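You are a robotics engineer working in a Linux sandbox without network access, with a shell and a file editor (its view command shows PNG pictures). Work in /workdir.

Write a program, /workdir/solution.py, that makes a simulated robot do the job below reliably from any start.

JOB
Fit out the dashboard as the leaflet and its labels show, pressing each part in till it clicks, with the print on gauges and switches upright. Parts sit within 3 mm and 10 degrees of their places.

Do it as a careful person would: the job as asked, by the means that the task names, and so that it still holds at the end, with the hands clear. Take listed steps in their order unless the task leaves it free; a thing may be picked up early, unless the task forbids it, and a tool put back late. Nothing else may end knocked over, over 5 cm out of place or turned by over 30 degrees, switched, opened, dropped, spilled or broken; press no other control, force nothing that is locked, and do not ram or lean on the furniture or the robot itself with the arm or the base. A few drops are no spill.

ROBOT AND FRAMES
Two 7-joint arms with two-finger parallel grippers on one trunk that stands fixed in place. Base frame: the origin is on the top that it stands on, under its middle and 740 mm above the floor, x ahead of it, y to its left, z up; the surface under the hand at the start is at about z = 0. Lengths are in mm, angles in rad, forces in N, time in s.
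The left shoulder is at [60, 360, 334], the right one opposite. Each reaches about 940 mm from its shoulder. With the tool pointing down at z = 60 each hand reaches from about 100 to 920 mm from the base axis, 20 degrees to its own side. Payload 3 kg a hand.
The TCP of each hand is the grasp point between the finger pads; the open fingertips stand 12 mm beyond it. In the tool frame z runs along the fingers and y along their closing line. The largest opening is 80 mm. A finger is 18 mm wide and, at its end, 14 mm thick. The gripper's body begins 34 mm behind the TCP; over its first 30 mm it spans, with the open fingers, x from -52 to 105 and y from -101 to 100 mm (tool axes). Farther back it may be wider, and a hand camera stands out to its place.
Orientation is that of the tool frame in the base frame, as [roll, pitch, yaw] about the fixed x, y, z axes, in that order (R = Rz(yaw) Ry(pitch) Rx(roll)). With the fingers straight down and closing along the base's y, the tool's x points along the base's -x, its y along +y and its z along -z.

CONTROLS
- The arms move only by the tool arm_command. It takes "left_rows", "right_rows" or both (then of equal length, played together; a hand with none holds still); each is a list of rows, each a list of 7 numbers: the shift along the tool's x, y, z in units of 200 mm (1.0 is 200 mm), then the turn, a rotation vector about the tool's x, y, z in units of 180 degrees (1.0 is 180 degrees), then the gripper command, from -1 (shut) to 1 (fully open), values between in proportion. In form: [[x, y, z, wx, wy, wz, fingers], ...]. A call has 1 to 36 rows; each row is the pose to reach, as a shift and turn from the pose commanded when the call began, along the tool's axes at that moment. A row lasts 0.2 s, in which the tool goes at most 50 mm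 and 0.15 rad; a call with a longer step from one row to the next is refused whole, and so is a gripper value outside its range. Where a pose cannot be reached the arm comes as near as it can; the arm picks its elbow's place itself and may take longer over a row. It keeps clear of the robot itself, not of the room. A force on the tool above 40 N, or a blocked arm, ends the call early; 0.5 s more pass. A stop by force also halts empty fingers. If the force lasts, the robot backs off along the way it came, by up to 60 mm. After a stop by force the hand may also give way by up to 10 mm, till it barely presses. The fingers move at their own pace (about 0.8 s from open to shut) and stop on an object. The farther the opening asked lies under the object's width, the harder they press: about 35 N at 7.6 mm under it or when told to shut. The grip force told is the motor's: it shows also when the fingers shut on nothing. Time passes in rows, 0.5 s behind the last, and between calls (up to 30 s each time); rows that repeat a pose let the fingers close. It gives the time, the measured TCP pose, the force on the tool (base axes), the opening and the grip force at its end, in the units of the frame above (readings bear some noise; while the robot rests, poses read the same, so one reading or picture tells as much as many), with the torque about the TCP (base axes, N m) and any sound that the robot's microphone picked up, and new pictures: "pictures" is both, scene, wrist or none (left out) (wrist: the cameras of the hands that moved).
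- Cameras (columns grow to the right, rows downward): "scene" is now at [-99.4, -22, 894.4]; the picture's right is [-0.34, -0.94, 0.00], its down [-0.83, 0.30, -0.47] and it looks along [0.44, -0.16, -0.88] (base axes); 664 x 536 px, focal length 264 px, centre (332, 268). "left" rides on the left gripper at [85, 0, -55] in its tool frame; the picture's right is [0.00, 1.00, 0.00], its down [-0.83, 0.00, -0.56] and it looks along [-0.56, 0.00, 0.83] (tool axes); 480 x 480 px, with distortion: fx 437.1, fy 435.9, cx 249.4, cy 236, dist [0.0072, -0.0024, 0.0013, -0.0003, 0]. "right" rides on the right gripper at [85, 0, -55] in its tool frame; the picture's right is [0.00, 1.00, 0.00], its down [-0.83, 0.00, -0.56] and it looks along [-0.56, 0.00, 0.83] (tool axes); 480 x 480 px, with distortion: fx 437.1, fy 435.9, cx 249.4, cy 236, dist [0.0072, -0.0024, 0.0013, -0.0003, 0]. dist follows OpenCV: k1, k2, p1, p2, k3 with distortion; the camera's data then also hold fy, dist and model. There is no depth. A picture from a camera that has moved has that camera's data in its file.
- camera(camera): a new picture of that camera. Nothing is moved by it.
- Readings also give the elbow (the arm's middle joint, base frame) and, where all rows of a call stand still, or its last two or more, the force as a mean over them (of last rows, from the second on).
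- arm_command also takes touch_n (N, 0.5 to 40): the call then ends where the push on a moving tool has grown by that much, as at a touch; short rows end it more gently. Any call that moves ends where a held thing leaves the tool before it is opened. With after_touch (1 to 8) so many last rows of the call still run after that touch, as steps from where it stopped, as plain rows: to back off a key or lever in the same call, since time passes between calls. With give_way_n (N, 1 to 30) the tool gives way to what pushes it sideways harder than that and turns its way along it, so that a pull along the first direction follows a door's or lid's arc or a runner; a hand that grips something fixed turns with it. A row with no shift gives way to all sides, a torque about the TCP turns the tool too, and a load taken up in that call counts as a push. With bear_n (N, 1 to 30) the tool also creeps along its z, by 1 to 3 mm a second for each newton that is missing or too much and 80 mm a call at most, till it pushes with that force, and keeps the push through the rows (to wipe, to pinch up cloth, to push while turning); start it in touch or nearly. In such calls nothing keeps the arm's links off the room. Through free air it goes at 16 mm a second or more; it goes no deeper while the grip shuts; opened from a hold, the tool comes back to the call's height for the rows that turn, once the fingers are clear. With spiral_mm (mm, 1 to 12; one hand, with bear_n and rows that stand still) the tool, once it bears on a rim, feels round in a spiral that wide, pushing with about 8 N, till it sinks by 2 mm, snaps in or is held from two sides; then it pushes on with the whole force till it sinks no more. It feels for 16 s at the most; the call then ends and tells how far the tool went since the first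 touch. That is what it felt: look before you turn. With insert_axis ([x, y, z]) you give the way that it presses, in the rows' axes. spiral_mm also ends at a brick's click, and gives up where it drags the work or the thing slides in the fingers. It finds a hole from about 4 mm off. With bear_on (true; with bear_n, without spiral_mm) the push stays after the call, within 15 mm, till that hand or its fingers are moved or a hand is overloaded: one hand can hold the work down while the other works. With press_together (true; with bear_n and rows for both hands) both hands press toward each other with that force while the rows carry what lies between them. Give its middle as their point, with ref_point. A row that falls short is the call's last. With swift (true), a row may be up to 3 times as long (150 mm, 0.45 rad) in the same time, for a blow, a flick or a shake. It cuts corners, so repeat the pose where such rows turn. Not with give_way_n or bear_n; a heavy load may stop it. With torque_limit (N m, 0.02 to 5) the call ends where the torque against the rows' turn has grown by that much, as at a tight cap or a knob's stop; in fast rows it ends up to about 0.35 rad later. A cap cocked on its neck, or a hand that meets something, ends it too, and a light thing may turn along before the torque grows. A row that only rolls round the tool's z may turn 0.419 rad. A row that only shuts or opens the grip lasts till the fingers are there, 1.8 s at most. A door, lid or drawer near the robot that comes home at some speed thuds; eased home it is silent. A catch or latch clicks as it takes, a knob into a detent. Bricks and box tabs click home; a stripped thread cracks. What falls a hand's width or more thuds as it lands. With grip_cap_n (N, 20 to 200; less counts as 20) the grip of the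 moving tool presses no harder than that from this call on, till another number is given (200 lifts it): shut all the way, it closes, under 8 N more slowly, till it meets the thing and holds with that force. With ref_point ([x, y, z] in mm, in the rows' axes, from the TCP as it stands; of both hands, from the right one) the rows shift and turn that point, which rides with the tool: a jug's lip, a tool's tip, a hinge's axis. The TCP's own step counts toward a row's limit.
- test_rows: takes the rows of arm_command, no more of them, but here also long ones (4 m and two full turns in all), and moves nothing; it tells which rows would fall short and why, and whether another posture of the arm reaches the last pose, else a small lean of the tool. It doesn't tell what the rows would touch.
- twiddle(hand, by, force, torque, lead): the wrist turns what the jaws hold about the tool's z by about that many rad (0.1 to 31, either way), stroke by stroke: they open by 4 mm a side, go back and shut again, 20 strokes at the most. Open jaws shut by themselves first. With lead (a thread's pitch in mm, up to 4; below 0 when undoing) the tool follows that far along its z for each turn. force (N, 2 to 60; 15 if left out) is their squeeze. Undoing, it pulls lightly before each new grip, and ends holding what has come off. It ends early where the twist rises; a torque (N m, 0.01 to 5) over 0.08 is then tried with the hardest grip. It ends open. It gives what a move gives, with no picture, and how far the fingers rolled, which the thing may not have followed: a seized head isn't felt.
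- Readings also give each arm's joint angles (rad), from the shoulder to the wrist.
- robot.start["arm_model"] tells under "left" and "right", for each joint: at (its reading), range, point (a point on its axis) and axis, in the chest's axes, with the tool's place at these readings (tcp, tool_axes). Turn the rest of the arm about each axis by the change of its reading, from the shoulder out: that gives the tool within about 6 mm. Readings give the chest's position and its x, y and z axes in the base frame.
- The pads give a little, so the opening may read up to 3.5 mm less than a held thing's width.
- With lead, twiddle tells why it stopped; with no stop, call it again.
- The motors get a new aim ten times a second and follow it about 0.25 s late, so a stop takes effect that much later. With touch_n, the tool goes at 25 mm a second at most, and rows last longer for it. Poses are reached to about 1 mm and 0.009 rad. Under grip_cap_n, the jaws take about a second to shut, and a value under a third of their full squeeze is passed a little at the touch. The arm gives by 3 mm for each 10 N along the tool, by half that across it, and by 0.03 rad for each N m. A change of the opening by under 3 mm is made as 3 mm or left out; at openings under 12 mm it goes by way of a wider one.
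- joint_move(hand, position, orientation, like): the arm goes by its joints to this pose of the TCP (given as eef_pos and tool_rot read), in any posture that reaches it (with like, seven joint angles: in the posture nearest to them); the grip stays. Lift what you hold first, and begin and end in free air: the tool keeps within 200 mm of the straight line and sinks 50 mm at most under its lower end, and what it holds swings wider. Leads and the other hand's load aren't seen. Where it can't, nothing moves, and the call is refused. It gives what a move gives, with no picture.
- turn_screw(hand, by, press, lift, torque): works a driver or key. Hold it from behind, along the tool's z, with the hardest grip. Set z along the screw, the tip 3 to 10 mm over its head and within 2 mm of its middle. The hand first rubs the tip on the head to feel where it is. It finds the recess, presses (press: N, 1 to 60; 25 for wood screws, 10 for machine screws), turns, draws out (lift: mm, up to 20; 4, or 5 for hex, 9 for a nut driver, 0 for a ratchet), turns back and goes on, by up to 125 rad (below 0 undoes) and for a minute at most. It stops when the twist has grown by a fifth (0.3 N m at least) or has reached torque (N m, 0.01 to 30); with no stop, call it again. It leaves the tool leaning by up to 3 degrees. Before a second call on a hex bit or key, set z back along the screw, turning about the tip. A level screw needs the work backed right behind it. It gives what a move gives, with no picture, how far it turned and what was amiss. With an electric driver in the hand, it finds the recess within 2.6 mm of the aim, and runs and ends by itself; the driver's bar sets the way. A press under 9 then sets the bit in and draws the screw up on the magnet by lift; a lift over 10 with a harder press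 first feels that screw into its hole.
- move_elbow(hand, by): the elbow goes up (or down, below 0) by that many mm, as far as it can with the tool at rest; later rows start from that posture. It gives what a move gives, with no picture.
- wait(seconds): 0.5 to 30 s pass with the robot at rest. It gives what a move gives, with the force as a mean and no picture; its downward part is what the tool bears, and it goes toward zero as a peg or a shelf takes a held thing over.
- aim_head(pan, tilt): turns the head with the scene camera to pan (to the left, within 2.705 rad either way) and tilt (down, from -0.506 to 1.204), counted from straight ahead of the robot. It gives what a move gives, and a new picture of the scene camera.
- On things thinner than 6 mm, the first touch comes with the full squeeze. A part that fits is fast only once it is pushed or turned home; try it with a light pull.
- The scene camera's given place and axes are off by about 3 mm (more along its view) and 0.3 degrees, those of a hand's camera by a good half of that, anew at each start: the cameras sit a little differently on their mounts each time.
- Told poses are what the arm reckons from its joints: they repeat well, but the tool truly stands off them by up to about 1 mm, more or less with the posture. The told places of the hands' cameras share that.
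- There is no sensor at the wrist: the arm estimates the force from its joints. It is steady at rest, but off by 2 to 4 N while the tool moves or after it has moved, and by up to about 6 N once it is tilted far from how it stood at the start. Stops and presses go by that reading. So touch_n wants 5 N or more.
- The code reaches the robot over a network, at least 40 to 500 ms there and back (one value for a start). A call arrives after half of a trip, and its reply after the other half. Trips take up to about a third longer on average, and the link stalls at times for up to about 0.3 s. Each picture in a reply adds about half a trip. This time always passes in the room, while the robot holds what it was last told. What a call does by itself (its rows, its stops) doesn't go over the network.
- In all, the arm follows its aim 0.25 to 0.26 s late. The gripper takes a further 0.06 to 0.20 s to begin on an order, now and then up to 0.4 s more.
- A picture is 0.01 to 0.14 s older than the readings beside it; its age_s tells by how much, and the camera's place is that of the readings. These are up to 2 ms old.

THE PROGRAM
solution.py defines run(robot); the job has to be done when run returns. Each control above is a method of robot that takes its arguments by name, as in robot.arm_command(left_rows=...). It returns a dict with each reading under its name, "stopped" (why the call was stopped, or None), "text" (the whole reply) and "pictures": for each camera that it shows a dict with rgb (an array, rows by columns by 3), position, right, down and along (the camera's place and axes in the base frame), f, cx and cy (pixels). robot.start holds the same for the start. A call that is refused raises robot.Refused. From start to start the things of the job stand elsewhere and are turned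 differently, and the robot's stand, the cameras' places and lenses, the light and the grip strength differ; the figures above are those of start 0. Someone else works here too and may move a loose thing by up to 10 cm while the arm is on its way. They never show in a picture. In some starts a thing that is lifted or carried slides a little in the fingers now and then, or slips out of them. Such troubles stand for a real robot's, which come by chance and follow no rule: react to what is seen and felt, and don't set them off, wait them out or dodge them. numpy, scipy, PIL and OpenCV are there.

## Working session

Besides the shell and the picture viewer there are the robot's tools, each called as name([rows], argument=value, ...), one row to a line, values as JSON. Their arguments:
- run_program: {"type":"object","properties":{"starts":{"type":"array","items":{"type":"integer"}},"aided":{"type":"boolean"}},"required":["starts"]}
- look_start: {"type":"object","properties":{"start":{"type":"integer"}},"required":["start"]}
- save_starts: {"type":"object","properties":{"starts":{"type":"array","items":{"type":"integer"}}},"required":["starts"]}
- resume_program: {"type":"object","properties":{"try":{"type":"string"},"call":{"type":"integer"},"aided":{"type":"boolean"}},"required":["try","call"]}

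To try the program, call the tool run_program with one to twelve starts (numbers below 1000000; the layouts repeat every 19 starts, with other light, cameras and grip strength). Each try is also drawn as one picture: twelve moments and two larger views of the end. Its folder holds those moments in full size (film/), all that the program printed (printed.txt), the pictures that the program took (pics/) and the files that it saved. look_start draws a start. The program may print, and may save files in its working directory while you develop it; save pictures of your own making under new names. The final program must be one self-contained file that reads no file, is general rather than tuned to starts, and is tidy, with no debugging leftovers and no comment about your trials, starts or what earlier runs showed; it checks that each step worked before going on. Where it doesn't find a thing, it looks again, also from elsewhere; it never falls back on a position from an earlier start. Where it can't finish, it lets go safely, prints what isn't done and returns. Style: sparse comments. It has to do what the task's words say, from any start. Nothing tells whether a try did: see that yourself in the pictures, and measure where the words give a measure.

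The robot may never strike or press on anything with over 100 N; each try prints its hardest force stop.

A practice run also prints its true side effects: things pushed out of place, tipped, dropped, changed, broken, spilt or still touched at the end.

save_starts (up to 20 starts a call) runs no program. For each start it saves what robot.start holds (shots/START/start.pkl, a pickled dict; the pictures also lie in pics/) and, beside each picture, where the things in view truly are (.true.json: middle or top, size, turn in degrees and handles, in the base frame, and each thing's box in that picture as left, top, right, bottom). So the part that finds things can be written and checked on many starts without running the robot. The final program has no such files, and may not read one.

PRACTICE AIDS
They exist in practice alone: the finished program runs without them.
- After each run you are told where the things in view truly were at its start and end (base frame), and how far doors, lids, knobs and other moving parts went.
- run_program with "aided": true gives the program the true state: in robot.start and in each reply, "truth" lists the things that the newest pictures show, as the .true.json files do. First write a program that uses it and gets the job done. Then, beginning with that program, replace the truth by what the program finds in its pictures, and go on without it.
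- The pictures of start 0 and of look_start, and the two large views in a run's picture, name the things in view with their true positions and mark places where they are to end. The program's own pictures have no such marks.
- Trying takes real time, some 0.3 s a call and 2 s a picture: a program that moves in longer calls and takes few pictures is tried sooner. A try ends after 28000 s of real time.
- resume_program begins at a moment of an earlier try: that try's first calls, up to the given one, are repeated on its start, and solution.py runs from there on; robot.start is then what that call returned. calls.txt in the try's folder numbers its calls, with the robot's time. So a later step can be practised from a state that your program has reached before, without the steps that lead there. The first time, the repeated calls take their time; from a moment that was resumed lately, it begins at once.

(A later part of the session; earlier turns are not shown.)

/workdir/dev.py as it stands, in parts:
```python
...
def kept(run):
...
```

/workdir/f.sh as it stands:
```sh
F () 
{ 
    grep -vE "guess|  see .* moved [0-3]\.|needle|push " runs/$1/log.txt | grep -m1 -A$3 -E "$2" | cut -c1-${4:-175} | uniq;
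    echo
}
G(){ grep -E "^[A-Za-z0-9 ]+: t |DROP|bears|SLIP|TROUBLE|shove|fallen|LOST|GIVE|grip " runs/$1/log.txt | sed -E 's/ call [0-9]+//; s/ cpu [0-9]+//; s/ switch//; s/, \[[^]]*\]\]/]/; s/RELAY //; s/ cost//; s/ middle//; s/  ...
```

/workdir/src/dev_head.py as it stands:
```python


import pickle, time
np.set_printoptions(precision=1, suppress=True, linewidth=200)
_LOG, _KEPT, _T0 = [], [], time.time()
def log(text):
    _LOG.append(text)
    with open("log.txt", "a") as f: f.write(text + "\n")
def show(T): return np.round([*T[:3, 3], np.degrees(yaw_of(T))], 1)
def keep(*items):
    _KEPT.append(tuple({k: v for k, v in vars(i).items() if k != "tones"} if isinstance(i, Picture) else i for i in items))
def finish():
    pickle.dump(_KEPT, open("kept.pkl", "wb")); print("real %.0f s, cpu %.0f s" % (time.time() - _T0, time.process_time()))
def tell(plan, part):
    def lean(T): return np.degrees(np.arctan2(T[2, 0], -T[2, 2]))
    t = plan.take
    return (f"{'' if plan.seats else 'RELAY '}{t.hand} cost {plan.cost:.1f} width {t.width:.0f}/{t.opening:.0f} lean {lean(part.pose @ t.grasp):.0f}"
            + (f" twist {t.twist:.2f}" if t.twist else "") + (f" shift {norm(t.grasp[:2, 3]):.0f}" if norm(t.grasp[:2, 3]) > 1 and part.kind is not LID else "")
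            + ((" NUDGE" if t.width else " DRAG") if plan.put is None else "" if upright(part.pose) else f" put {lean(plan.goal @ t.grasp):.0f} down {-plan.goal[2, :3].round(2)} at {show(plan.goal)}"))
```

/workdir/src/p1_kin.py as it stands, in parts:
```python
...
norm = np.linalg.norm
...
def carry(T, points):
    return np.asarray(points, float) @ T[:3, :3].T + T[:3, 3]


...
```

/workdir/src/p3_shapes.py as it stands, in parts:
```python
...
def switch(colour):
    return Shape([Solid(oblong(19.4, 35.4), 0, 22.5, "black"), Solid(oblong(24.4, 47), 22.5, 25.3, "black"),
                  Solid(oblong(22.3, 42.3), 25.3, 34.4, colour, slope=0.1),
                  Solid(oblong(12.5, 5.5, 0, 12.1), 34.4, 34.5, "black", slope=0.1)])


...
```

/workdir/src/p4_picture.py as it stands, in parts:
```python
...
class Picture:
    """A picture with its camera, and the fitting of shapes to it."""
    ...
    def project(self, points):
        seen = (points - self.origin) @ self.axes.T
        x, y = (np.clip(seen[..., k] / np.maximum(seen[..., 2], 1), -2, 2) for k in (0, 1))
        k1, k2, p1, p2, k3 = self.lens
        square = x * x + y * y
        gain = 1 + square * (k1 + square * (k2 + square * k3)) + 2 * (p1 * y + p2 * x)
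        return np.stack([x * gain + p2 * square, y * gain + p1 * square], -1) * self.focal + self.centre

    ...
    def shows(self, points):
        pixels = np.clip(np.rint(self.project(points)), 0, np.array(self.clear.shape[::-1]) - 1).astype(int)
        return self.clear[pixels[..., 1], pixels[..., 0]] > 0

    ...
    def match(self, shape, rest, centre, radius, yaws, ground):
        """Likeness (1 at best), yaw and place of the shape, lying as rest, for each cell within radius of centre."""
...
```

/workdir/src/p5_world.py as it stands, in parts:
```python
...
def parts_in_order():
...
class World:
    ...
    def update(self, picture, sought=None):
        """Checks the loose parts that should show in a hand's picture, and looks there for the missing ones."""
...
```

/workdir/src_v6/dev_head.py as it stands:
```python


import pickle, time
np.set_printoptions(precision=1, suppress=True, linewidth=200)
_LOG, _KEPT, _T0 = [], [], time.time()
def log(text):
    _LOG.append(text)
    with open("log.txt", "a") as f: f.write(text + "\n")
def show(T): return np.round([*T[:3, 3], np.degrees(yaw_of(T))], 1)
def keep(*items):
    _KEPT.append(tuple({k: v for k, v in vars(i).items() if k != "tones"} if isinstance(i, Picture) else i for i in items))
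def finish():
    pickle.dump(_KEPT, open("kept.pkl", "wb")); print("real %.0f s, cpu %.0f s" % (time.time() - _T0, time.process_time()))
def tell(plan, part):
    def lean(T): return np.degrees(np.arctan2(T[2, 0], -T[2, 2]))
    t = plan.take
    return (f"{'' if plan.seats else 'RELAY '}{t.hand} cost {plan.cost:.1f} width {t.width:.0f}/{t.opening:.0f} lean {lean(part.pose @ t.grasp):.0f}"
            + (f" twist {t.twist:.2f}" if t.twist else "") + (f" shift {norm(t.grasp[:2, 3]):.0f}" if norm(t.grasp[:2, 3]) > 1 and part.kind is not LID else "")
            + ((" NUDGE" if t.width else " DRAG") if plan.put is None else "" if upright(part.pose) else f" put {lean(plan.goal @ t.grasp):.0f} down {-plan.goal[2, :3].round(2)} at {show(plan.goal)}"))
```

```bash
cd /workdir; . ./f.sh; F 051_start127 "^ANCHOR" 70 200; tail -30 runs/051_start127/printed.txt | cut -c1-220; ls runs/051_start127
```

```text
ANCHOR switch: t 219 call 115 left cost 1.7 width 22/38 lean -0
  grip 21.5 of 22.3 off [ 0.1 -0.5 -0.1] 
    ! joint_move heard: thud
    ! joint_move stopped (left hand): the held thing left the tool; the commanded pose is now the measured one
SLIP ANCHOR switch at [ 329.1 -366.4  167.3  -64.7] call 125
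    ! arm_command heard: thud
ANCHOR switch: t 264 call 134 right cost 2.9 width 42/58 lean -0
  LOST ANCHOR switch at [ 746.1 -651.4    0.   135. ]
ANCHOR switch: t 300 call 139 right cost 2.7 width 42/58 lean -0
  LOST ANCHOR switch at [ 732.1 -714.2    0.    45. ]
ANCHOR switch: t 320 call 144 right cost 6.2 width 42/58 lean 24
  LOST ANCHOR switch at [ 754.4 -338.7    0.   -15. ]
  see outlet cap merit 1.34 at [ 763.8 -510.3    0.2  -45. ] moved 7.5
  see ANCHOR switch merit 1.08 at [ 621.1 -302.5   82.8 -134.9] down [-0.1 -0.1  1. ] 
ANCHOR switch: t 336 call 149 RELAY right cost 20.5 width 24/40 lean 56 put -24 down [-0.  -1.   0.1] at [ 677.9 -290.    25.3 -175.3]
  LOST ANCHOR switch at [ 621.1 -302.5   82.8 -134.9]
  see ANCHOR switch merit 1.10 at [ 634.1 -158.7   16.3  133.2] down [-0.  -1.  -0.3] 
ANCHOR switch: t 399 call 161 RELAY left cost 10.2 width 0/7 lean 56 shift 44 DRAG
  shove 0.0 off [ 0.6  0.7 -1. ] by [-42.  42.]
  bears [ 0.3  0.2 -8.1] None
    drift left [0.15, -0.24, -0.01, 0.56, -0.08, -0.24, 0.16]
  shoved [  0.   -0.1 -28.1] None
  see ANCHOR switch merit 0.96 at [ 725.9 -212.6   17.3   54.2] down [-0.1 -1.  -0.2] 
ANCHOR switch: t 457 call 177 RELAY right cost 10.6 width 0/7 lean 64 shift 43 DRAG
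  shove 0.0 off [-0.1 -0.1 -0. ] by [-42.  42.]
  bears [-0.1 -0.2 -7. ] None
  shoved [ -0.6  -0.3 -22.2] None
  LOST ANCHOR switch at [ -72.4 -296.1    0.   165. ]
  see fuse cover merit 1.47 at [ 676.5 -510.5   -0.3  -39.7] moved 4.6
  see ANCHOR switch merit 1.00 at [-83.7  -6.1   8.9  55.3] down [ 1.   0.1 -0.1] 
TROUBLE the ANCHOR switch is out of reach (call 231)
  view: no room for the right arm
  see ANCHOR switch merit 1.13 at [ 26.7 -64.4  34.2 -93.7] down [-0.  -0.1  1. ] 
ANCHOR switch: t 671 call 235 RELAY right cost 26.3 width 47/63 lean -24 shift 14 put 56 down [-1.  -0.   0.2] at [ 310.4 -112.8   16.4  -89.8]
  LOST ANCHOR switch at [ 26.7 -64.4  34.2 -93.7]
  see ANCHOR switch merit 1.03 at [51.2 74.1 34.9 -7.7] down [-0.1 -0.1  1. ] 
ANCHOR switch: t 687 call 240 RELAY right cost 33.5 width 24/40 lean -24 put -24 down [-0.  -0.1  1. ] at [ 280.3 -102.5   34.6  -52.7]
  LOST ANCHOR switch at [51.5 73.7 35.  -7.8]
  see ANCHOR switch merit 1.18 at [-107.4  -94.6   14.8 -113.4] down [1.  0.2 0.1] 
ANCHOR switch: t 714 call 247 RELAY left cost 32.8 width 47/63 lean 48 shift 4 put 48 down [1.  0.2 0.1] at [252.  -74.2  19.1 -68.4]
TROUBLE no free way for the left arm (call 249)
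ANCHOR switch: t 732 call 249 RELAY right cost 39.7 width 47/63 lean 48 shift 4 put 48 down [1.  0.2 0.1] at [  82.3 -130.9   19.1 -113.4]
  LOST ANCHOR switch at [-107.4  -94.6   14.8 -113.4]
  see ANCHOR switch merit 1.10 at [ 34.9 -18.2  33.6 118.8] down [-0.  -0.3  1. ] 
TROUBLE the ANCHOR switch is out of reach (call 260)
  see ANCHOR switch merit 1.26 at [69.5  3.7 34.3  0.7] down [ 0.  -0.1  1. ] 
ANCHOR switch: t 771 call 263 RELAY right cost 12.1 width 0/7 lean 64 shift 20 DRAG
  shove 0.0 off [-0.5 -0.9  0.8] by [42. 42.]
  bears [-0.5 -1.1 -2. ] None
  shoved [ -0.7  -1.  -12.6] None
  see ANCHOR switch merit 1.17 at [ 19.1 -46.4  33.9 -93. ] down [-0.  -0.1  1. ] 
ANCHOR switch: t 820 call 284 RELAY left cost 3.9 width 0/11 lean 64 shift 17 DRAG
    drift left [-0.6, 0.36, 0.61, -0.0, -0.51, -0.12, 0.4]
  shove 0.0 off [-0.3 -0.2 -0.2] by [ 23. -55.]
    drift left [-0.24, 0.38, 0.25, -0.03, -0.39, 0.11, 0.31]
  bears [-0.1  0.4 -5.4] None
    drift left [0.47, -0.35, -0.44, -0.23, 0.49, -0.01, -0.41]
  shoved [ -0.9   2.4 -25.2] None
  see ANCHOR switch merit 1.02 at [-134.6  -23.4    7.3 -109.9] down [-1.  -0.1 -0.2] 
ANCHOR switch: t 856 call 296 RELAY left cost -2.2 width 0/7 lean 48 shift 33 DRAG
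TROUBLE no free way for the left arm (call 296)
ANCHOR switch: t 856 call 296 RELAY right cost -2.2 width 0/7 lean 48 shift 33 DRAG
  shove 0.0 off [-0.4 -0.7  0.4] by [-60.   0.]
  bears [-0.  -0.9 -6.3] None
  shoved [  2.9  -0.3 -30.8] None
  see ANCHOR switch merit 1.05 at [-53.3  64.7  12.8 165.2] down [1.  0.2 0.1] 
ANCHOR switch: t 905 call 312 RELAY right cost 4.1 width 0/11 lean 56 shift 31 DRAG
    unlike right [0.43, 0.31, 0.03, 0.06, -0.11, -0.42, 0.24]
  shove 0.0 off [ 0.2 -0.  -0.2] by [-42.  42.]
  bears [ 0.   0.1 -7.5] None
    drift right [-0.23, 0.28, 0.33, -0.1, -0.29, 0.12, 0.24]

The NAV switch slipped out of the hand.
The ANCHOR switch slipped out of the hand.
Trying again: the ANCHOR switch is out of reach.
Trying again: no free way for the left arm.
Trying again: the ANCHOR switch is out of reach.
Trying again: no free way for the left arm.
Trying again: no free way for the right arm.
Trying again: no free way for the right arm.
Trying again: the ANCHOR switch is out of reach.
Trying again: the HORN switch does not go in.
real 2635 s, cpu 649 s
Not done: ANCHOR switch
calls.txt
film
film.png
kept.pkl
log.txt
pics
printed.txt
solution.py
```

```bash
cd /workdir; grep -h -E "^SLIP" runs/0{36,40,43,51}_*/log.txt | cut -c1-100; cat drop.py drop2.py only.py probe.py
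```

```text
SLIP ANCHOR switch at [ 384.5 -249.    90.3  -44.9] call 107
SLIP BILGE switch at [219.2 -86.3  79.1 -44.3] call 251
SLIP PUMP switch at [ 100.  -248.4   81.5 -111. ] call 394
SLIP NAV switch at [ 363.3 -215.6   35.6  -44.7] call 108
SLIP NAV switch at [ 387.5 -106.7  277.9  -40.1] call 89
SLIP HORN switch at [ 210.9 -120.    77.3  -56.9] call 159
SLIP HORN switch at [ 338.  -262.   137.6  -36.3] call 192
SLIP DECK switch at [ 469.5 -330.2   29.4  -45.1] call 173
SLIP PUMP switch at [ 234.9 -299.4  154.5  -21.9] call 202
SLIP DECK switch at [316.2   2.  101.9 -57. ] call 177
SLIP HORN switch at [ 408.7 -294.   117.3  -54.4] call 161
SLIP VOLTS gauge at [330.9 -82.2  77.8 -48.9] call 40
SLIP TRIM gauge at [462.6  18.1 209.6 -27.4] call 62
SLIP PUMP switch at [ 149.5 -138.5   13.8  -64.4] call 196
SLIP fuse cover at [ 662.7 -513.7   90.8  -38.7] call 323
SLIP HORN switch at [ 355.2 -346.9  296.1   -4.7] call 609
SLIP NAV switch at [ 302.5 -161.5   78.4  -43.1] call 88
SLIP DECK switch at [229.2   6.9  77.5 -14.2] call 198
SLIP stop button at [ 844.3 -392.9   75.   -45.1] call 366
SLIP outlet cap at [ 730.9 -513.1   77.4  -45. ] call 399
SLIP DECK switch at [135.5 -38.8  77.7 -39.7] call 169
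SLIP PUMP switch at [ 439.7 -267.   124.8  -72.3] call 208
SLIP PUMP switch at [ 325.9 -396.8   86.8   22.7] call 297
SLIP power outlet at [ 720.3 -397.4   76.9  -44.9] call 343
SLIP power outlet at [ 729.  -397.2  156.4   -8.9] call 395
SLIP BILGE switch at [ 339.1 -115.8   86.7  -45. ] call 129
SLIP fuse cover at [ 673.7 -531.3   78.4  -36.6] call 359
SLIP fuse cover at [ 639.1 -505.9   92.3  -51.9] call 312
SLIP power outlet at [ 676.4 -318.1   76.9  -45. ] call 343
SLIP power outlet at [ 326.2   18.5   78.  -135.5] call 330
SLIP NAV switch at [ 303.3 -173.4  109.5  -37.4] call 91
SLIP ANCHOR switch at [ 329.1 -366.4  167.3  -64.7] call 125

def _rnd(job):
    if not hasattr(job, "rnd"):
        job.rnd = np.random.default_rng(int(job.body.robot.start["pictures"]["scene"]["rgb"].sum()) % 9973)
        w = np.array([WEIGHT(p) for p in job.world.parts], float)
        job.drops = {job.world.parts[k].name: job.rnd.choice(3, p=WHERE) for k in job.rnd.choice(len(w), COUNT, False, w / w.sum())}
        log(f"drops {job.drops}")
    return job.rnd
def _drop(self, part, where):
    rnd = _rnd(self)
    if self.drops.get(part.name) != where: return
    del self.drops[part.name]
    T = self.body.tool(self.hand)
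    shift = np.append(rnd.normal(0, 35, 2), 12) if where == 1 else np.append(rnd.normal(0, 2, 2), -20) if where == 2 else np.zeros(3)
    k = 0.3 if where == 2 else 1
    self.body.slide(self.hand, flat(*shift) @ T @ pose(turn=(rnd.normal(0, .06 * k), rnd.normal(0, .15 * k), 0)))
    log(f"DROP {part.name} {where}")
    self.body.load[self.hand] = []
    self.body.grip(self.hand, self.body.width(self.hand) + 8)
    raise Slip()
_take, _enter, _measure, _picture, _log = Job.take, Job.enter, World.measure, World.picture, log
def take(self, part, way):
    _take(self, part, way); _drop(self, part, 0)
def enter(self, part, way, rim, doubt):
    if self.drops.get(part.name):
        self.body.approach(self.hand, way.postures); _drop(self, part, self.drops[part.name])
    return _enter(self, part, way, rim, doubt)
_TRUTH = []
def picture(self, camera, data=None):
    if data is None:
        self.body.calls = getattr(self.body, "calls", 0) + 1
        reply = self.body.robot.camera(camera=camera); data = reply["pictures"][camera]; _TRUTH[:] = reply.get("truth", [])
    return _picture(self, camera, data)
def measure(self, picture, part, centre, radius, fallen=False):
    t = time.process_time(); ok = _measure(self, picture, part, centre, radius, fallen)
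    if fallen:
        word = part.name.split()[-1]
        at = carry(part.pose, part.shape.middle) if ok else part.last[:3, 3]
        near = sorted((x for x in _TRUTH if x["name"].split()[-1] == word), key=lambda x: norm((np.array(x["centre"]) - at)[:2]))
        log(f"  fallen {part.name} {ok} middle {at.round(0)} true {[np.round(x['centre']).tolist() for x in near[:2]]} cpu {time.process_time() - t:.0f}")
        if not ok: keep("none", part.name, picture, part.last, 0)
    return ok
def log(text):
    _log(text)
    if time.process_time() > 1500: raise SystemExit("cpu")
Job.take, Job.enter, World.measure, World.picture = take, enter, measure, picture
def _drop(self, part, where):
    if where or part.name in _DONE: return
    _DONE.append(part.name); b = self.body; rnd = np.random.default_rng(len(_DONE) + int(b.readings["time_s"] * 10))
    T = b.tool(self.hand); to = np.append((60, -360) - T[:2, 3], 0); r = norm(to)
    for s in (140, 120, 100, 80, 60, 40, 20, 0):
        A = flat(*(to / r * s)) @ T @ pose(turn=(rnd.normal(0, .06), rnd.normal(0, .15), 0))
        if r - s > 120 and "fall short" not in b.robot.test_rows(**{self.hand + "_rows": b.rows(self.hand, A, 10)})["text"]:
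            b.slide(self.hand, A); break
    log(f"DROP {part.name}")
    b.load[self.hand] = []
    b.grip(self.hand, b.width(self.hand) + 8)
    raise Slip()
_DONE = []; Job.drops = {}
def run(robot):
    job = Job(robot)
    try:
        job.prepare()
        for part in job.world.parts:
            if any(w in part.name for w in ONLY): job.fit_part(part)
    finally:
        finish()
    print("Not done:", ", ".join(p.name for p in job.world.parts if p.seat is None and any(w in p.name for w in ONLY)) or "nothing")
import sys,glob
src=''.join(open(f).read() for f in sorted(glob.glob('/workdir/src/p*.py')))+open('/workdir/src/dev_head.py').read()
open('/workdir/solution.py','w').write(src+'\n'+sys.stdin.read())
```

```bash
cd /workdir; sed -n 112,130p runs/051_start127/calls.txt | cut -c1-330; grep -l "SLIP NAV switch at \[ 387.5" runs/*/log.txt; grep -l "SLIP TRIM gauge at \[462" runs/*/log.txt;  grep -l "SLIP HORN switch at \[ 355.2" runs/*/log.txt; grep -l "SLIP power outlet at \[ 729" runs/*/log.txt; grep -l "SLIP PUMP switch at \[ 234.9" runs/*/log.txt
```

```text
112 214.2 s arm_command
113 216.4 s arm_command
114 217.8 s arm_command
115 218.9 s arm_command
116 221.8 s joint_move
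117 223.5 s joint_move
118 223.8 s camera
119 224.8 s test_rows
120 226.8 s arm_command
121 228.8 s arm_command
122 230.5 s arm_command
123 231.9 s arm_command
124 233.3 s arm_command
125 235.7 s joint_move
126 237.3 s arm_command
127 238.2 s arm_command
128 242.5 s joint_move
129 245.3 s joint_move
130 245.6 s camera
runs/040_start86/log.txt
runs/040_start99/log.txt
runs/043_start109/log.txt
runs/051_start120/log.txt
runs/040_start90/log.txt
```

```bash
cd /workdir; cat > t37.py <<'E'
import re,glob,numpy as np,ast
rows=[]
for f in sorted(glob.glob('runs/0[3-5]*/log.txt')):
    L=open(f).read().splitlines()
    for i,l in enumerate(L):
        m=re.match(r'  fallen (.*) True middle \[(.*?)\] true (\[.*\]) cpu',l)
        if m and L[i-1].startswith('  see'):
            mid=np.array(m[2].split(),float); tr=np.array(ast.literal_eval(m[3]))
            d=np.linalg.norm(tr[:,:2]-mid[:2],axis=1).min() if len(tr) else 999
            rows.append((float(L[i-1].split('merit ')[1][:4]),d,m[1],f[5:20],mid))
t=[r for r in rows if r[1]<12]; fl=[r for r in rows if r[1]>=12]
print(len(t),len(fl)); print(np.percentile([r[0] for r in t],[0,1,2,5,10,25,50]))
for r in sorted(t,key=lambda r:r[0])[:25]: print('T',r)
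for r in sorted(fl,key=lambda r:r[0])[-25:]: print('F',r)
E
python t37.py; cat sheet.py | head -40; python - <<'E'
import pickle
K=pickle.load(open('/workdir/runs/051_start127/kept.pkl','rb'))
print([(i,k[0],k[1][:6]) for i,k in enumerate(K) if k[0] in('see',)])
E
```

```text
479 42
[0.96   1.0078 1.06   1.11   1.17   1.27   1.36  ]
T (0.96, np.float64(3.1622776601683795), 'BILGE switch', '031_start61/log', array([ 371., -291.,   64.]))
T (0.97, np.float64(1.0), 'power outlet', '031_start64/log', array([ 729., -346.,   21.]))
T (0.99, np.float64(11.40175425099138), 'FUEL gauge', '031_start67/log', array([ 436., -192.,   65.]))
T (1.0, np.float64(2.23606797749979), 'ANCHOR switch', '041_start90/log', array([ 64., -18.,  15.]))
T (1.0, np.float64(10.63014581273465), 'ANCHOR switch', '041_start90/log', array([ 70., -24.,  12.]))
T (1.01, np.float64(2.8284271247461903), 'FUEL gauge', '031_start67/log', array([ 425., -183.,   36.]))
T (1.02, np.float64(2.0), 'BILGE switch', '031_start61/log', array([ 370., -292.,   65.]))
T (1.02, np.float64(7.810249675906654), 'FUEL gauge', '031_start67/log', array([ 422., -191.,   42.]))
T (1.05, np.float64(3.1622776601683795), 'HORN switch', '041_start91/log', array([  75., -234.,   16.]))
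T (1.06, np.float64(2.0), 'HORN switch', '031_start65/log', array([ 441., -291.,   56.]))
T (1.06, np.float64(6.082762530298219), 'FUEL gauge', '031_start67/log', array([ 433., -186.,   36.]))
T (1.07, np.float64(1.0), 'NAV switch', '031_start63/log', array([ 237., -285.,   15.]))
T (1.07, np.float64(1.4142135623730951), 'HORN switch', '041_start92/log', array([  23., -236.,   14.]))
T (1.08, np.float64(0.0), '30 A fuse', '031_start57/log', array([ 505., -500.,    9.]))
T (1.08, np.float64(1.4142135623730951), 'NAV switch', '031_start63/log', array([ 338., -105.,   12.]))
T (1.08, np.float64(3.605551275463989), 'FUEL gauge', '031_start67/log', array([ 425., -188.,   50.]))
T (1.09, np.float64(5.0), 'BILGE switch', '031_start65/log', array([ 420., -272.,   48.]))
T (1.09, np.float64(1.4142135623730951), 'fuse cover', '031_start69/log', array([360., 334.,  66.]))
T (1.09, np.float64(0.0), 'PUMP switch', '041_start90/log', array([  61., -244.,   21.]))
T (1.1, np.float64(0.0), '30 A fuse', '031_start57/log', array([ 505., -500.,    9.]))
T (1.1, np.float64(7.615773105863909), 'FUEL gauge', '031_start67/log', array([ 434., -188.,   38.]))
T (1.1, np.float64(1.0), 'PUMP switch', '041_start90/log', array([  61., -243.,   21.]))
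T (1.11, np.float64(1.0), 'FUEL gauge', '031_start58/log', array([ 434., -270.,   71.]))
T (1.11, np.float64(1.0), 'NAV switch', '031_start63/log', array([ 336., -100.,   19.]))
T (1.11, np.float64(5.0990195135927845), 'ANCHOR switch', '041_start90/log', array([ 61., -12.,  16.]))
F (1.37, np.float64(18.384776310850235), 'ANCHOR switch', '041_start90/log', array([69.,  0., 16.]))
F (1.37, np.float64(26.40075756488817), 'ANCHOR switch', '041_start90/log', array([73.,  7., 16.]))
F (1.37, np.float64(12.165525060596439), 'ANCHOR switch', '041_start90/log', array([60., -5., 16.]))
F (1.38, np.float64(19.313207915827967), 'ANCHOR switch', '041_start90/log', array([69.,  1., 16.]))
F (1.38, np.float64(21.840329667841555), 'ANCHOR switch', '041_start90/log', array([68.,  4., 16.]))
F (1.39, np.float64(12.727922061357855), 'ANCHOR switch', '041_start90/log', array([71., -8., 16.]))
F (1.39, np.float64(24.020824298928627), 'ANCHOR switch', '041_start90/log', array([63.,  7., 16.]))
F (1.39, np.float64(13.892443989449804), 'ANCHOR switch', '041_start90/log', array([69., -5., 16.]))
F (1.39, np.float64(18.110770276274835), 'ANCHOR switch', '041_start90/log', array([64.,  1., 16.]))
F (1.39, np.float64(14.866068747318506), 'ANCHOR switch', '041_start90/log', array([72., -6., 16.]))
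F (1.4, np.float64(22.80350850198276), 'ANCHOR switch', '041_start90/log', array([68.,  5., 16.]))
F (1.4, np.float64(21.37755832643195), 'ANCHOR switch', '041_start90/log', array([58.,  4., 12.]))
F (1.41, np.float64(29.068883707497267), 'ANCHOR switch', '041_start90/log', array([60., 12., 12.]))
F (1.41, np.float64(14.035668847618199), 'ANCHOR switch', '041_start90/log', array([61., -3., 16.]))
F (1.41, np.float64(24.186773244895647), 'ANCHOR switch', '041_start90/log', array([65.,  7., 16.]))
F (1.41, np.float64(25.0), 'ANCHOR switch', '041_start90/log', array([69.,  7., 16.]))
F (1.42, np.float64(23.769728648009426), 'ANCHOR switch', '041_start90/log', array([71.,  5., 16.]))
F (1.42, np.float64(15.033296378372908), 'ANCHOR switch', '041_start90/log', array([61., -2., 12.]))
F (1.44, np.float64(18.027756377319946), 'ANCHOR switch', '041_start90/log', array([61.,  1., 12.]))
F (1.46, np.float64(18.110770276274835), 'ANCHOR switch', '041_start90/log', array([60.,  1., 12.]))
F (1.47, np.float64(15.033296378372908), 'ANCHOR switch', '041_start90/log', array([61., -2., 12.]))
F (1.47, np.float64(18.110770276274835), 'ANCHOR switch', '041_start90/log', array([60.,  1., 16.]))
F (1.49, np.float64(14.422205101855956), 'ANCHOR switch', '041_start90/log', array([70., -5., 16.]))
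F (1.49, np.float64(18.0), 'ANCHOR switch', '041_start90/log', array([62.,  1., 16.]))
F (1.5, np.float64(23.08679276123039), 'ANCHOR switch', '041_start90/log', array([69.,  5., 16.]))
import pickle, numpy as np, cv2
ims=[]
for s in range(19):
    d=pickle.load(open(f'shots/{s}/start.pkl','rb'))
    im=d['pictures']['scene']['rgb'][:,:,::-1].copy()
    im=im[90:400,190:480].copy()
    cv2.putText(im,str(s),(5,25),0,0.8,(0,0,255),2)
    ims.append(im)
    print(s,d['head pan, tilt'],d['left_eef_pos'],d['right_eef_pos'],d['pictures']['scene']['position'],d['pictures']['scene']['f'], d['pictures']['right']['f'])
ims.append(ims[0]*0)
cv2.imwrite('v/sheet.png',np.vstack([np.hstack(ims[i*5:i*5+5]) for i in range(4)]))
[(4, 'see', 'NAV sw'), (5, 'see', 'NAV sw'), (10, 'see', 'ANCHOR'), (12, 'see', 'ANCHOR'), (13, 'see', 'ANCHOR'), (15, 'see', 'ANCHOR'), (16, 'see', 'ANCHOR'), (18, 'see', 'ANCHOR'), (20, 'see', 'ANCHOR'), (22, 'see', 'ANCHOR'), (23, 'see', 'ANCHOR'), (24, 'see', 'ANCHOR'), (25, 'see', 'ANCHOR'), (26, 'see', 'ANCHOR'), (27, 'see', 'ANCHOR'), (28, 'see', 'ANCHOR'), (30, 'see', 'ANCHOR'), (32, 'see', 'ANCHOR'), (34, 'see', 'ANCHOR'), (40, 'see', 'HORN s'), (41, 'see', 'HORN s')]
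```

```bash
cd /workdir; cat > t38.py <<'E'
import pickle,numpy as np,cv2,sys
src=''.join(open(f).read() for f in sorted(__import__('glob').glob('/workdir/src/p*.py')))
exec(src); log=keep=lambda *a:None
K=pickle.load(open('/workdir/runs/051_start127/kept.pkl','rb'))
ims=[]; sh=switch('white')
for i in (10,12,13,15,16,18,20,22,23,24,25,26):
    _,n,p,T,m=K[i]; P=Picture.__new__(Picture); P.__dict__.update(p)
    im=p['rgb'][:,:,::-1].copy(); 
    ov=im.copy(); ov[p['clear']==0]=(255,0,255); im=cv2.addWeighted(im,.85,ov,.15,0)
    cv2.polylines(im,[cv2.convexHull(P.project(carry(T,sh.corners)).astype(np.int32))],True,(0,0,255),1)
    cv2.putText(im,f'{i} {m:.2f}',(5,25),0,0.8,(0,0,255),2)
    ims.append(cv2.resize(im,(400,400)))
cv2.imwrite('v/fp.png',np.vstack([np.hstack(ims[i*4:i*4+4]) for i in range(3)]))
E
python t38.py
```

```text
(no output)
```

View /workdir/v/fp.png

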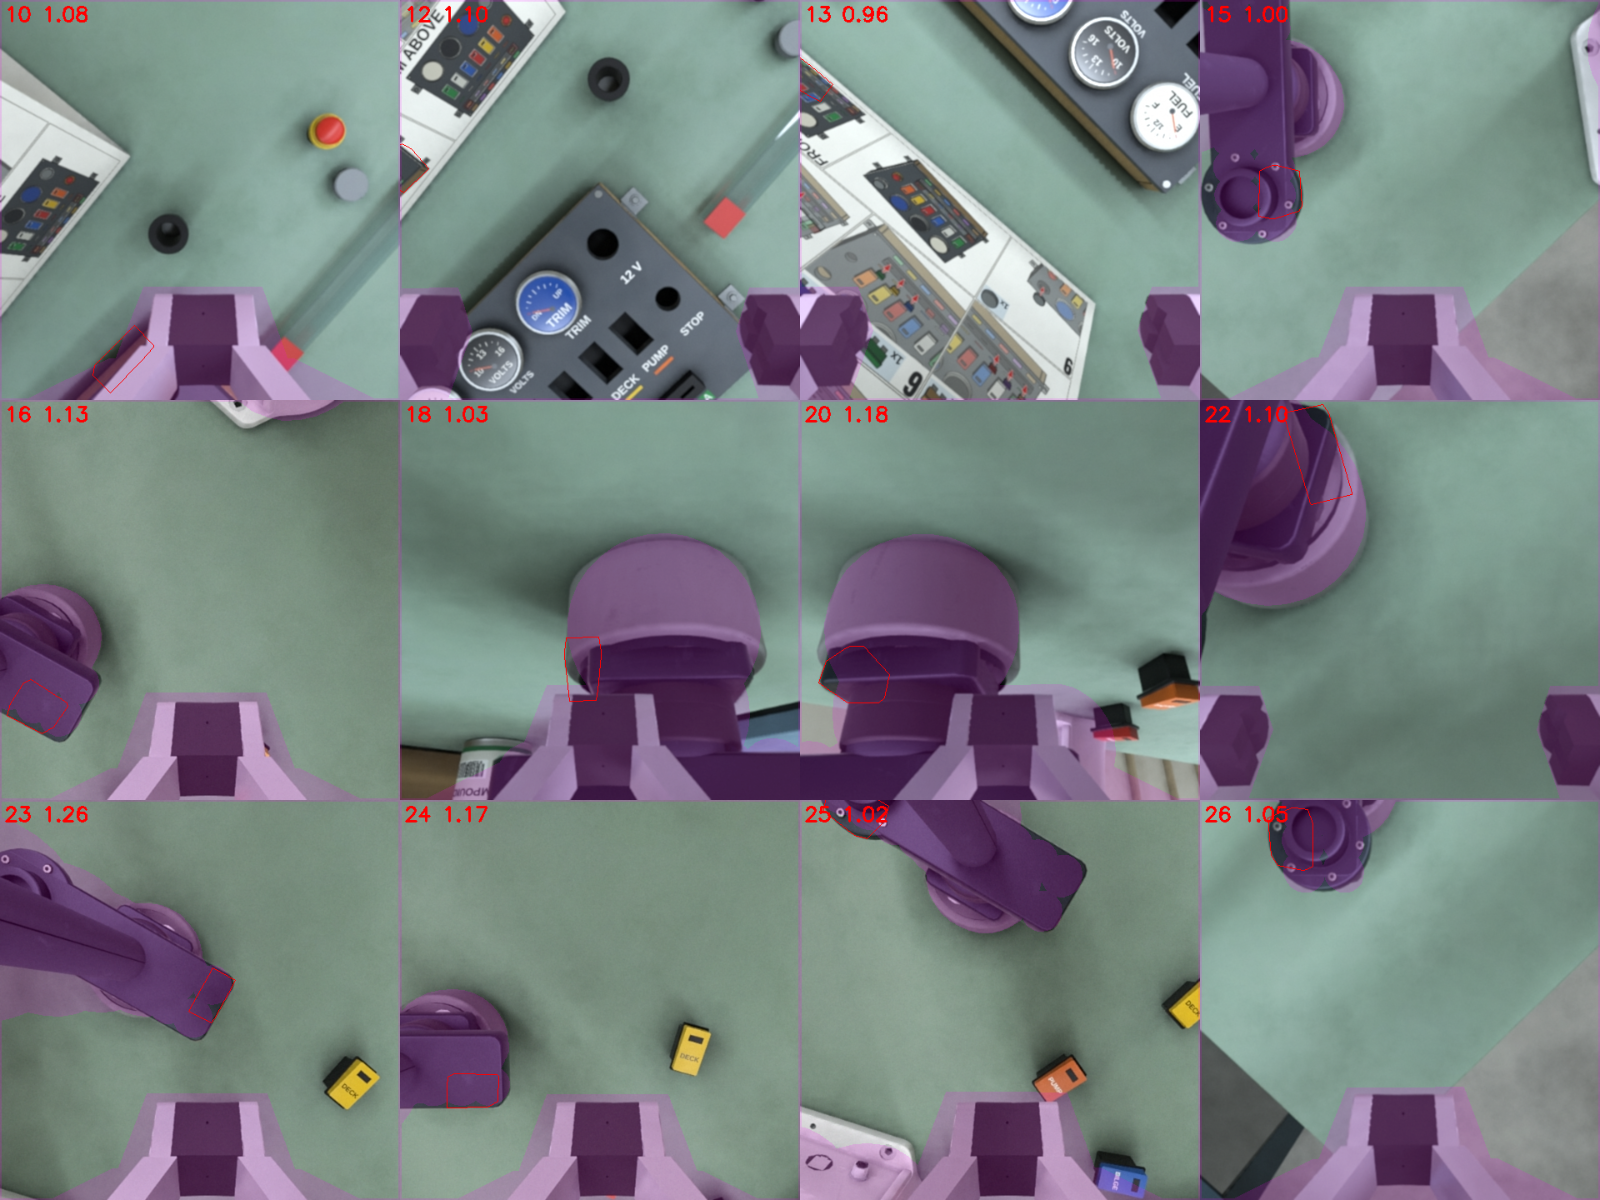

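```bash
cd /workdir; cat > t39.py <<'E'
import pickle,numpy as np,cv2,sys,glob
src=''.join(open(f).read() for f in sorted(glob.glob('/workdir/src/p*.py')))
exec(src); log=keep=lambda *a:None
S={p.name:p.shape for p in parts_in_order()}
rows=[]
for f in sorted(glob.glob('runs/0[45]*/kept.pkl'))+sorted(glob.glob('runs/03[6-9]*/kept.pkl')):
    try: K=pickle.load(open(f,'rb'))
    except Exception as e: continue
    for i,k in enumerate(K):
        if k[0]!='see': continue
        _,n,p,T,m=k; P=Picture.__new__(Picture); P.__dict__.update(p)
        rows.append((round(float(P.shows(carry(T,S[n].points)).mean()),2),round(float(m),2),n,f[5:17],i,T[:3,3].round().tolist()))
print(len(rows))
for r in sorted(rows):
    if r[0]<0.7: print(r)
E
python t39.py
```

```text
713
(0.05, 1.32, 'ANCHOR switch', '041_start90/', 45, [73.0, -6.0, 14.0])
(0.05, 1.37, 'ANCHOR switch', '041_start90/', 10, [78.0, -4.0, 10.0])
(0.05, 1.37, 'ANCHOR switch', '041_start90/', 41, [77.0, -9.0, 10.0])
(0.06, 1.13, 'ANCHOR switch', '051_start127', 30, [53.0, -61.0, 32.0])
(0.06, 1.18, 'ANCHOR switch', '051_start127', 20, [-107.0, -95.0, 15.0])
(0.06, 1.26, 'ANCHOR switch', '041_start90/', 34, [73.0, -1.0, 10.0])
(0.06, 1.37, 'ANCHOR switch', '041_start90/', 13, [78.0, -6.0, 10.0])
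(0.06, 1.37, 'ANCHOR switch', '041_start90/', 20, [78.0, -3.0, 10.0])
(0.06, 1.46, 'ANCHOR switch', '041_start90/', 29, [78.0, 1.0, 10.0])
(0.07, 1.13, 'ANCHOR switch', '051_start127', 16, [27.0, -64.0, 34.0])
(0.07, 1.17, 'ANCHOR switch', '051_start127', 24, [19.0, -46.0, 34.0])
(0.07, 1.35, 'ANCHOR switch', '041_start90/', 27, [79.0, 1.0, 10.0])
(0.07, 1.41, 'ANCHOR switch', '041_start90/', 6, [78.0, 12.0, 10.0])
(0.07, 1.47, 'ANCHOR switch', '041_start90/', 21, [80.0, -2.0, 10.0])
(0.08, 1.05, 'ANCHOR switch', '051_start127', 28, [-19.0, 121.0, 9.0])
(0.08, 1.35, 'ANCHOR switch', '041_start90/', 46, [83.0, 2.0, 10.0])
(0.08, 1.4, 'ANCHOR switch', '041_start90/', 47, [76.0, 4.0, 10.0])
(0.08, 1.42, 'ANCHOR switch', '041_start90/', 22, [79.0, -2.0, 10.0])
(0.08, 1.44, 'ANCHOR switch', '041_start90/', 28, [79.0, 1.0, 10.0])
(0.1, 1.13, 'ANCHOR switch', '041_start90/', 38, [52.0, -39.0, 10.0])
(0.12, 1.15, 'ANCHOR switch', '051_start127', 32, [-84.0, 50.0, 34.0])
(0.13, 0.96, 'ANCHOR switch', '051_start127', 27, [-71.0, -66.0, 9.0])
(0.14, 1.0, 'ANCHOR switch', '051_start127', 15, [-84.0, -6.0, 9.0])
(0.14, 1.02, 'ANCHOR switch', '051_start127', 25, [-135.0, -23.0, 7.0])
(0.14, 1.1, 'ANCHOR switch', '051_start127', 22, [35.0, -18.0, 34.0])
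(0.15, 1.05, 'ANCHOR switch', '051_start127', 26, [-53.0, 65.0, 13.0])
(0.15, 1.11, 'ANCHOR switch', '041_start90/', 43, [63.0, -13.0, 34.0])
(0.16, 1.37, 'ANCHOR switch', '041_start90/', 1, [106.0, -71.0, 16.0])
(0.16, 1.41, 'ANCHOR switch', '041_start90/', 40, [65.0, 5.0, 34.0])
(0.19, 1.08, 'ANCHOR switch', '051_start127', 10, [621.0, -303.0, 83.0])
(0.19, 1.28, 'ANCHOR switch', '041_start90/', 16, [62.0, 6.0, 34.0])
(0.19, 1.38, 'ANCHOR switch', '041_start90/', 11, [69.0, 2.0, 34.0])
(0.2, 1.39, 'ANCHOR switch', '041_start90/', 7, [71.0, -6.0, 34.0])
(0.2, 1.39, 'ANCHOR switch', '041_start90/', 17, [69.0, -3.0, 34.0])
(0.2, 1.41, 'ANCHOR switch', '041_start90/', 19, [62.0, -2.0, 34.0])
(0.21, 1.39, 'ANCHOR switch', '041_start90/', 48, [72.0, -4.0, 34.0])
(0.21, 1.47, 'ANCHOR switch', '041_start90/', 26, [60.0, -1.0, 34.0])
(0.21, 1.5, 'ANCHOR switch', '041_start90/', 15, [70.0, 4.0, 34.0])
(0.22, 1.39, 'ANCHOR switch', '041_start90/', 9, [64.0, 5.0, 34.0])
(0.23, 0.96, 'ANCHOR switch', '051_start127', 34, [-68.0, 31.0, 17.0])
(0.23, 1.26, 'ANCHOR switch', '051_start127', 23, [69.0, 4.0, 34.0])
(0.23, 1.35, 'ANCHOR switch', '041_start90/', 12, [63.0, 3.0, 34.0])
(0.24, 1.37, 'ANCHOR switch', '041_start90/', 49, [60.0, -4.0, 34.0])
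(0.24, 1.41, 'ANCHOR switch', '041_start90/', 44, [70.0, 5.0, 34.0])
(0.24, 1.49, 'ANCHOR switch', '041_start90/', 25, [63.0, -1.0, 34.0])
(0.25, 1.14, 'ANCHOR switch', '041_start90/', 31, [50.0, -25.0, 34.0])
(0.25, 1.38, 'ANCHOR switch', '041_start90/', 8, [70.0, -1.0, 34.0])
(0.26, 1.37, 'ANCHOR switch', '041_start90/', 23, [69.0, -2.0, 34.0])
(0.26, 1.49, 'ANCHOR switch', '041_start90/', 18, [70.0, -4.0, 34.0])
(0.27, 1.0, 'ANCHOR switch', '041_start90/', 32, [52.0, -19.0, 11.0])
(0.27, 1.39, 'ANCHOR switch', '041_start90/', 24, [64.0, -1.0, 34.0])
(0.27, 1.4, 'ANCHOR switch', '041_start90/', 33, [69.0, 3.0, 34.0])
(0.27, 1.42, 'ANCHOR switch', '041_start90/', 14, [71.0, 4.0, 34.0])
(0.3, 1.23, 'PUMP switch', '041_start90/', 59, [64.0, -235.0, 34.0])
(0.3, 1.36, 'HORN switch', '040_start96/', 11, [274.0, -431.0, 10.0])
(0.31, 1.0, 'ANCHOR switch', '041_start90/', 5, [63.0, -20.0, 33.0])
(0.31, 1.33, 'ANCHOR switch', '041_start90/', 50, [71.0, -0.0, 34.0])
(0.31, 1.35, 'ANCHOR switch', '041_start90/', 42, [72.0, 2.0, 34.0])
(0.32, 1.03, 'ANCHOR switch', '051_start127', 18, [51.0, 74.0, 35.0])
(0.32, 1.24, 'ANCHOR switch', '041_start90/', 30, [48.0, -28.0, 34.0])
(0.34, 1.1, 'ANCHOR switch', '051_start127', 12, [634.0, -159.0, 16.0])
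(0.35, 1.24, 'HORN switch', '043_start109', 50, [487.0, -324.0, 61.0])
(0.36, 1.37, 'ANCHOR switch', '041_start90/', 39, [73.0, 6.0, 34.0])
(0.41, 0.96, 'ANCHOR switch', '051_start127', 13, [726.0, -213.0, 17.0])
(0.42, 1.44, 'fuse cover', '040_start99/', 24, [790.0, -659.0, 2.0])
(0.47, 1.48, 'fuse cover', '040_start99/', 26, [641.0, -522.0, 0.0])
(0.49, 1.03, 'ANCHOR switch', '041_start90/', 4, [50.0, -28.0, 34.0])
(0.52, 1.22, 'PUMP switch', '041_start90/', 60, [64.0, -229.0, 15.0])
(0.58, 1.19, 'HORN switch', '041_start92/', 15, [24.0, -235.0, 32.0])
(0.58, 1.5, 'PUMP switch', '038_start47/', 4, [105.0, -242.0, 0.0])
(0.6, 1.57, 'PUMP switch', '038_start66/', 6, [106.0, -239.0, -0.0])
(0.61, 1.21, 'HORN switch', '041_start92/', 20, [23.0, -235.0, 31.0])
(0.61, 1.37, 'BILGE switch', '036_start123', 27, [370.0, -22.0, 9.0])
(0.62, 1.49, 'PUMP switch', '038_start142', 4, [104.0, -242.0, -0.0])
(0.63, 1.48, 'PUMP switch', '038_start123', 10, [103.0, -241.0, -1.0])
```

```bash
cd /workdir; grep -l "Planner\|planner" t*.py; cat lib0.py | head -30; cat t34.py | head -50; python - <<'E'
import json,glob
f=sorted(glob.glob('/workdir/shots/0/**/*scene*.true.json',recursive=True)); print(f)
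for x in json.load(open(f[0])) if isinstance(json.load(open(f[0])),list) else json.load(open(f[0])).get('things'): print(str(x)[:170])
E
```

```text
t10.py
t26.py
t27.py
t30.py
t31.py
t35.py
import pickle, numpy as np, cv2, json
def proj(pic,P):
    P=np.asarray(P,float); d=P-np.asarray(pic['position'])
    z=d@np.asarray(pic['along']); z=np.where(z<1,1e-3,z); x=d@np.asarray(pic['right'])/z; y=d@np.asarray(pic['down'])/z
    if 'dist' in pic:
        k1,k2,p1,p2,k3=pic['dist']; r2=x*x+y*y; g=1+k1*r2+k2*r2*r2+k3*r2**3
        x,y=x*g+2*p1*x*y+p2*(r2+2*x*x), y*g+p1*(r2+2*y*y)+2*p2*x*y
    return np.stack([pic['f']*x+pic['cx'],pic.get('fy',pic['f'])*y+pic['cy']],-1)
def ortho(pic,x0,x1,y0,y1,z,s=1.0):
    xs=np.arange(x0,x1,s); ys=np.arange(y1,y0,-s)
    X,Y=np.meshgrid(xs,ys); uv=proj(pic,np.stack([X,Y,X*0+z],-1)).astype(np.float32)
    return cv2.remap(pic['rgb'],uv[...,0],uv[...,1],cv2.INTER_CUBIC)
def start(s): return pickle.load(open(f'shots/{s}/start.pkl','rb'))
def save(n,rgb): cv2.imwrite('v/'+n+'.png',np.ascontiguousarray(rgb[:,:,::-1]) if rgb.ndim==3 else rgb)
from t33 import *
import re
R=[]
for s,name,err,p,T in cases():
    old=[float(x) for x in re.findall(r'needle (\S+)',open(f'runs/040_start{s}/log.txt').read())]
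    fine=p.trued; p.trued=lambda T:T
    A=p.needle(T); A=T if A is None else A
    true=err+np.degrees(yaw_of(inv(T)@A)); new=np.degrees(yaw_of(inv(T)@fine(T)))
    R.append((true,new)); print(s,name[:2],'%.1f %.1f'%(true,new),end=' | ')
R=np.array(R); print(); print(R[:,0].std(),(R[:,0]-R[:,1]).std(),np.sort(abs(R[:,0]-R[:,1]))[-4:])
['/workdir/shots/0/pics/000_scene.true.json']
{'name': 'fuel gauge', 'centre': [213.0, 57.0, 20.0], 'size': [58.0, 58.0, 40.0], 'yaw': -62.0, 'tilt': 0, 'foot_top_z': [0.0, 40.0], 'box': [270, 309, 288, 328]}
{'name': 'volt gauge', 'centre': [365.0, -52.0, 20.0], 'size': [58.0, 58.0, 40.0], 'yaw': -32.0, 'tilt': 0, 'foot_top_z': [0.0, 40.0], 'box': [289, 262, 305, 280]}
{'name': 'trim gauge', 'centre': [263.0, -12.0, 20.0], 'size': [58.0, 58.0, 40.0], 'yaw': -48.0, 'tilt': 0, 'foot_top_z': [0.0, 40.0], 'box': [286, 290, 303, 308]}
{'name': 'rocker switch', 'centre': [310.0, -129.0, 18.0], 'size': [25.0, 47.0, 36.0], 'yaw': -73.0, 'tilt': 0, 'foot_top_z': [0.0, 37.0], 'box': [316, 270, 329, 285]}
{'name': 'blade fuse', 'centre': [506.0, -614.0, 19.0], 'size': [19.0, 5.0, 19.0], 'yaw': -12.0, 'tilt': 0, 'foot_top_z': [10.0, 29.0]}
{'name': 'rocker switch', 'centre': [245.0, -168.0, 18.0], 'size': [25.0, 47.0, 36.0], 'yaw': -16.0, 'tilt': 0, 'foot_top_z': [0.0, 37.0], 'box': [332, 285, 346, 295]}
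{'name': 'blade fuse', 'centre': [612.0, -636.0, 19.0], 'size': [19.0, 5.0, 19.0], 'yaw': -12.0, 'tilt': 0, 'foot_top_z': [10.0, 29.0]}
{'name': 'rocker switch', 'centre': [236.0, -99.0, 18.0], 'size': [25.0, 47.0, 36.0], 'yaw': -39.0, 'tilt': 0, 'foot_top_z': [0.0, 37.0], 'box': [314, 292, 328, 304]}
{'name': 'blade fuse', 'centre': [436.0, -599.0, 19.0], 'size': [19.0, 5.0, 19.0], 'yaw': -12.0, 'tilt': 0, 'foot_top_z': [10.0, 29.0]}
{'name': 'rocker switch', 'centre': [155.0, -176.0, 18.0], 'size': [25.0, 47.0, 36.0], 'yaw': -22.0, 'tilt': 0, 'foot_top_z': [0.0, 37.0], 'box': [343, 307, 357, 317]}
{'name': 'blade fuse', 'centre': [577.0, -629.0, 19.0], 'size': [19.0, 5.0, 19.0], 'yaw': -12.0, 'tilt': 0, 'foot_top_z': [10.0, 29.0]}
{'name': 'rocker switch', 'centre': [166.0, -28.0, 18.0], 'size': [25.0, 47.0, 36.0], 'yaw': -20.0, 'tilt': 0, 'foot_top_z': [0.0, 37.0], 'box': [300, 319, 315, 328]}
{'name': 'blade fuse', 'centre': [471.0, -607.0, 19.0], 'size': [19.0, 5.0, 19.0], 'yaw': -12.0, 'tilt': 0, 'foot_top_z': [10.0, 29.0]}
{'name': 'rocker switch', 'centre': [71.0, -131.0, 18.0], 'size': [25.0, 47.0, 36.0], 'yaw': -20.0, 'tilt': 0, 'foot_top_z': [0.0, 37.0], 'box': [339, 335, 354, 344]}
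{'name': 'blade fuse', 'centre': [541.0, -621.0, 19.0], 'size': [19.0, 5.0, 19.0], 'yaw': -12.0, 'tilt': 0, 'foot_top_z': [10.0, 29.0]}
{'name': 'fuse cover', 'centre': [638.0, -516.0, 13.0], 'size': [231.0, 25.0, 26.0], 'yaw': -40.0, 'tilt': 0, 'foot_top_z': [0.0, 26.0], 'box': [371, 169, 391, 208]}
```

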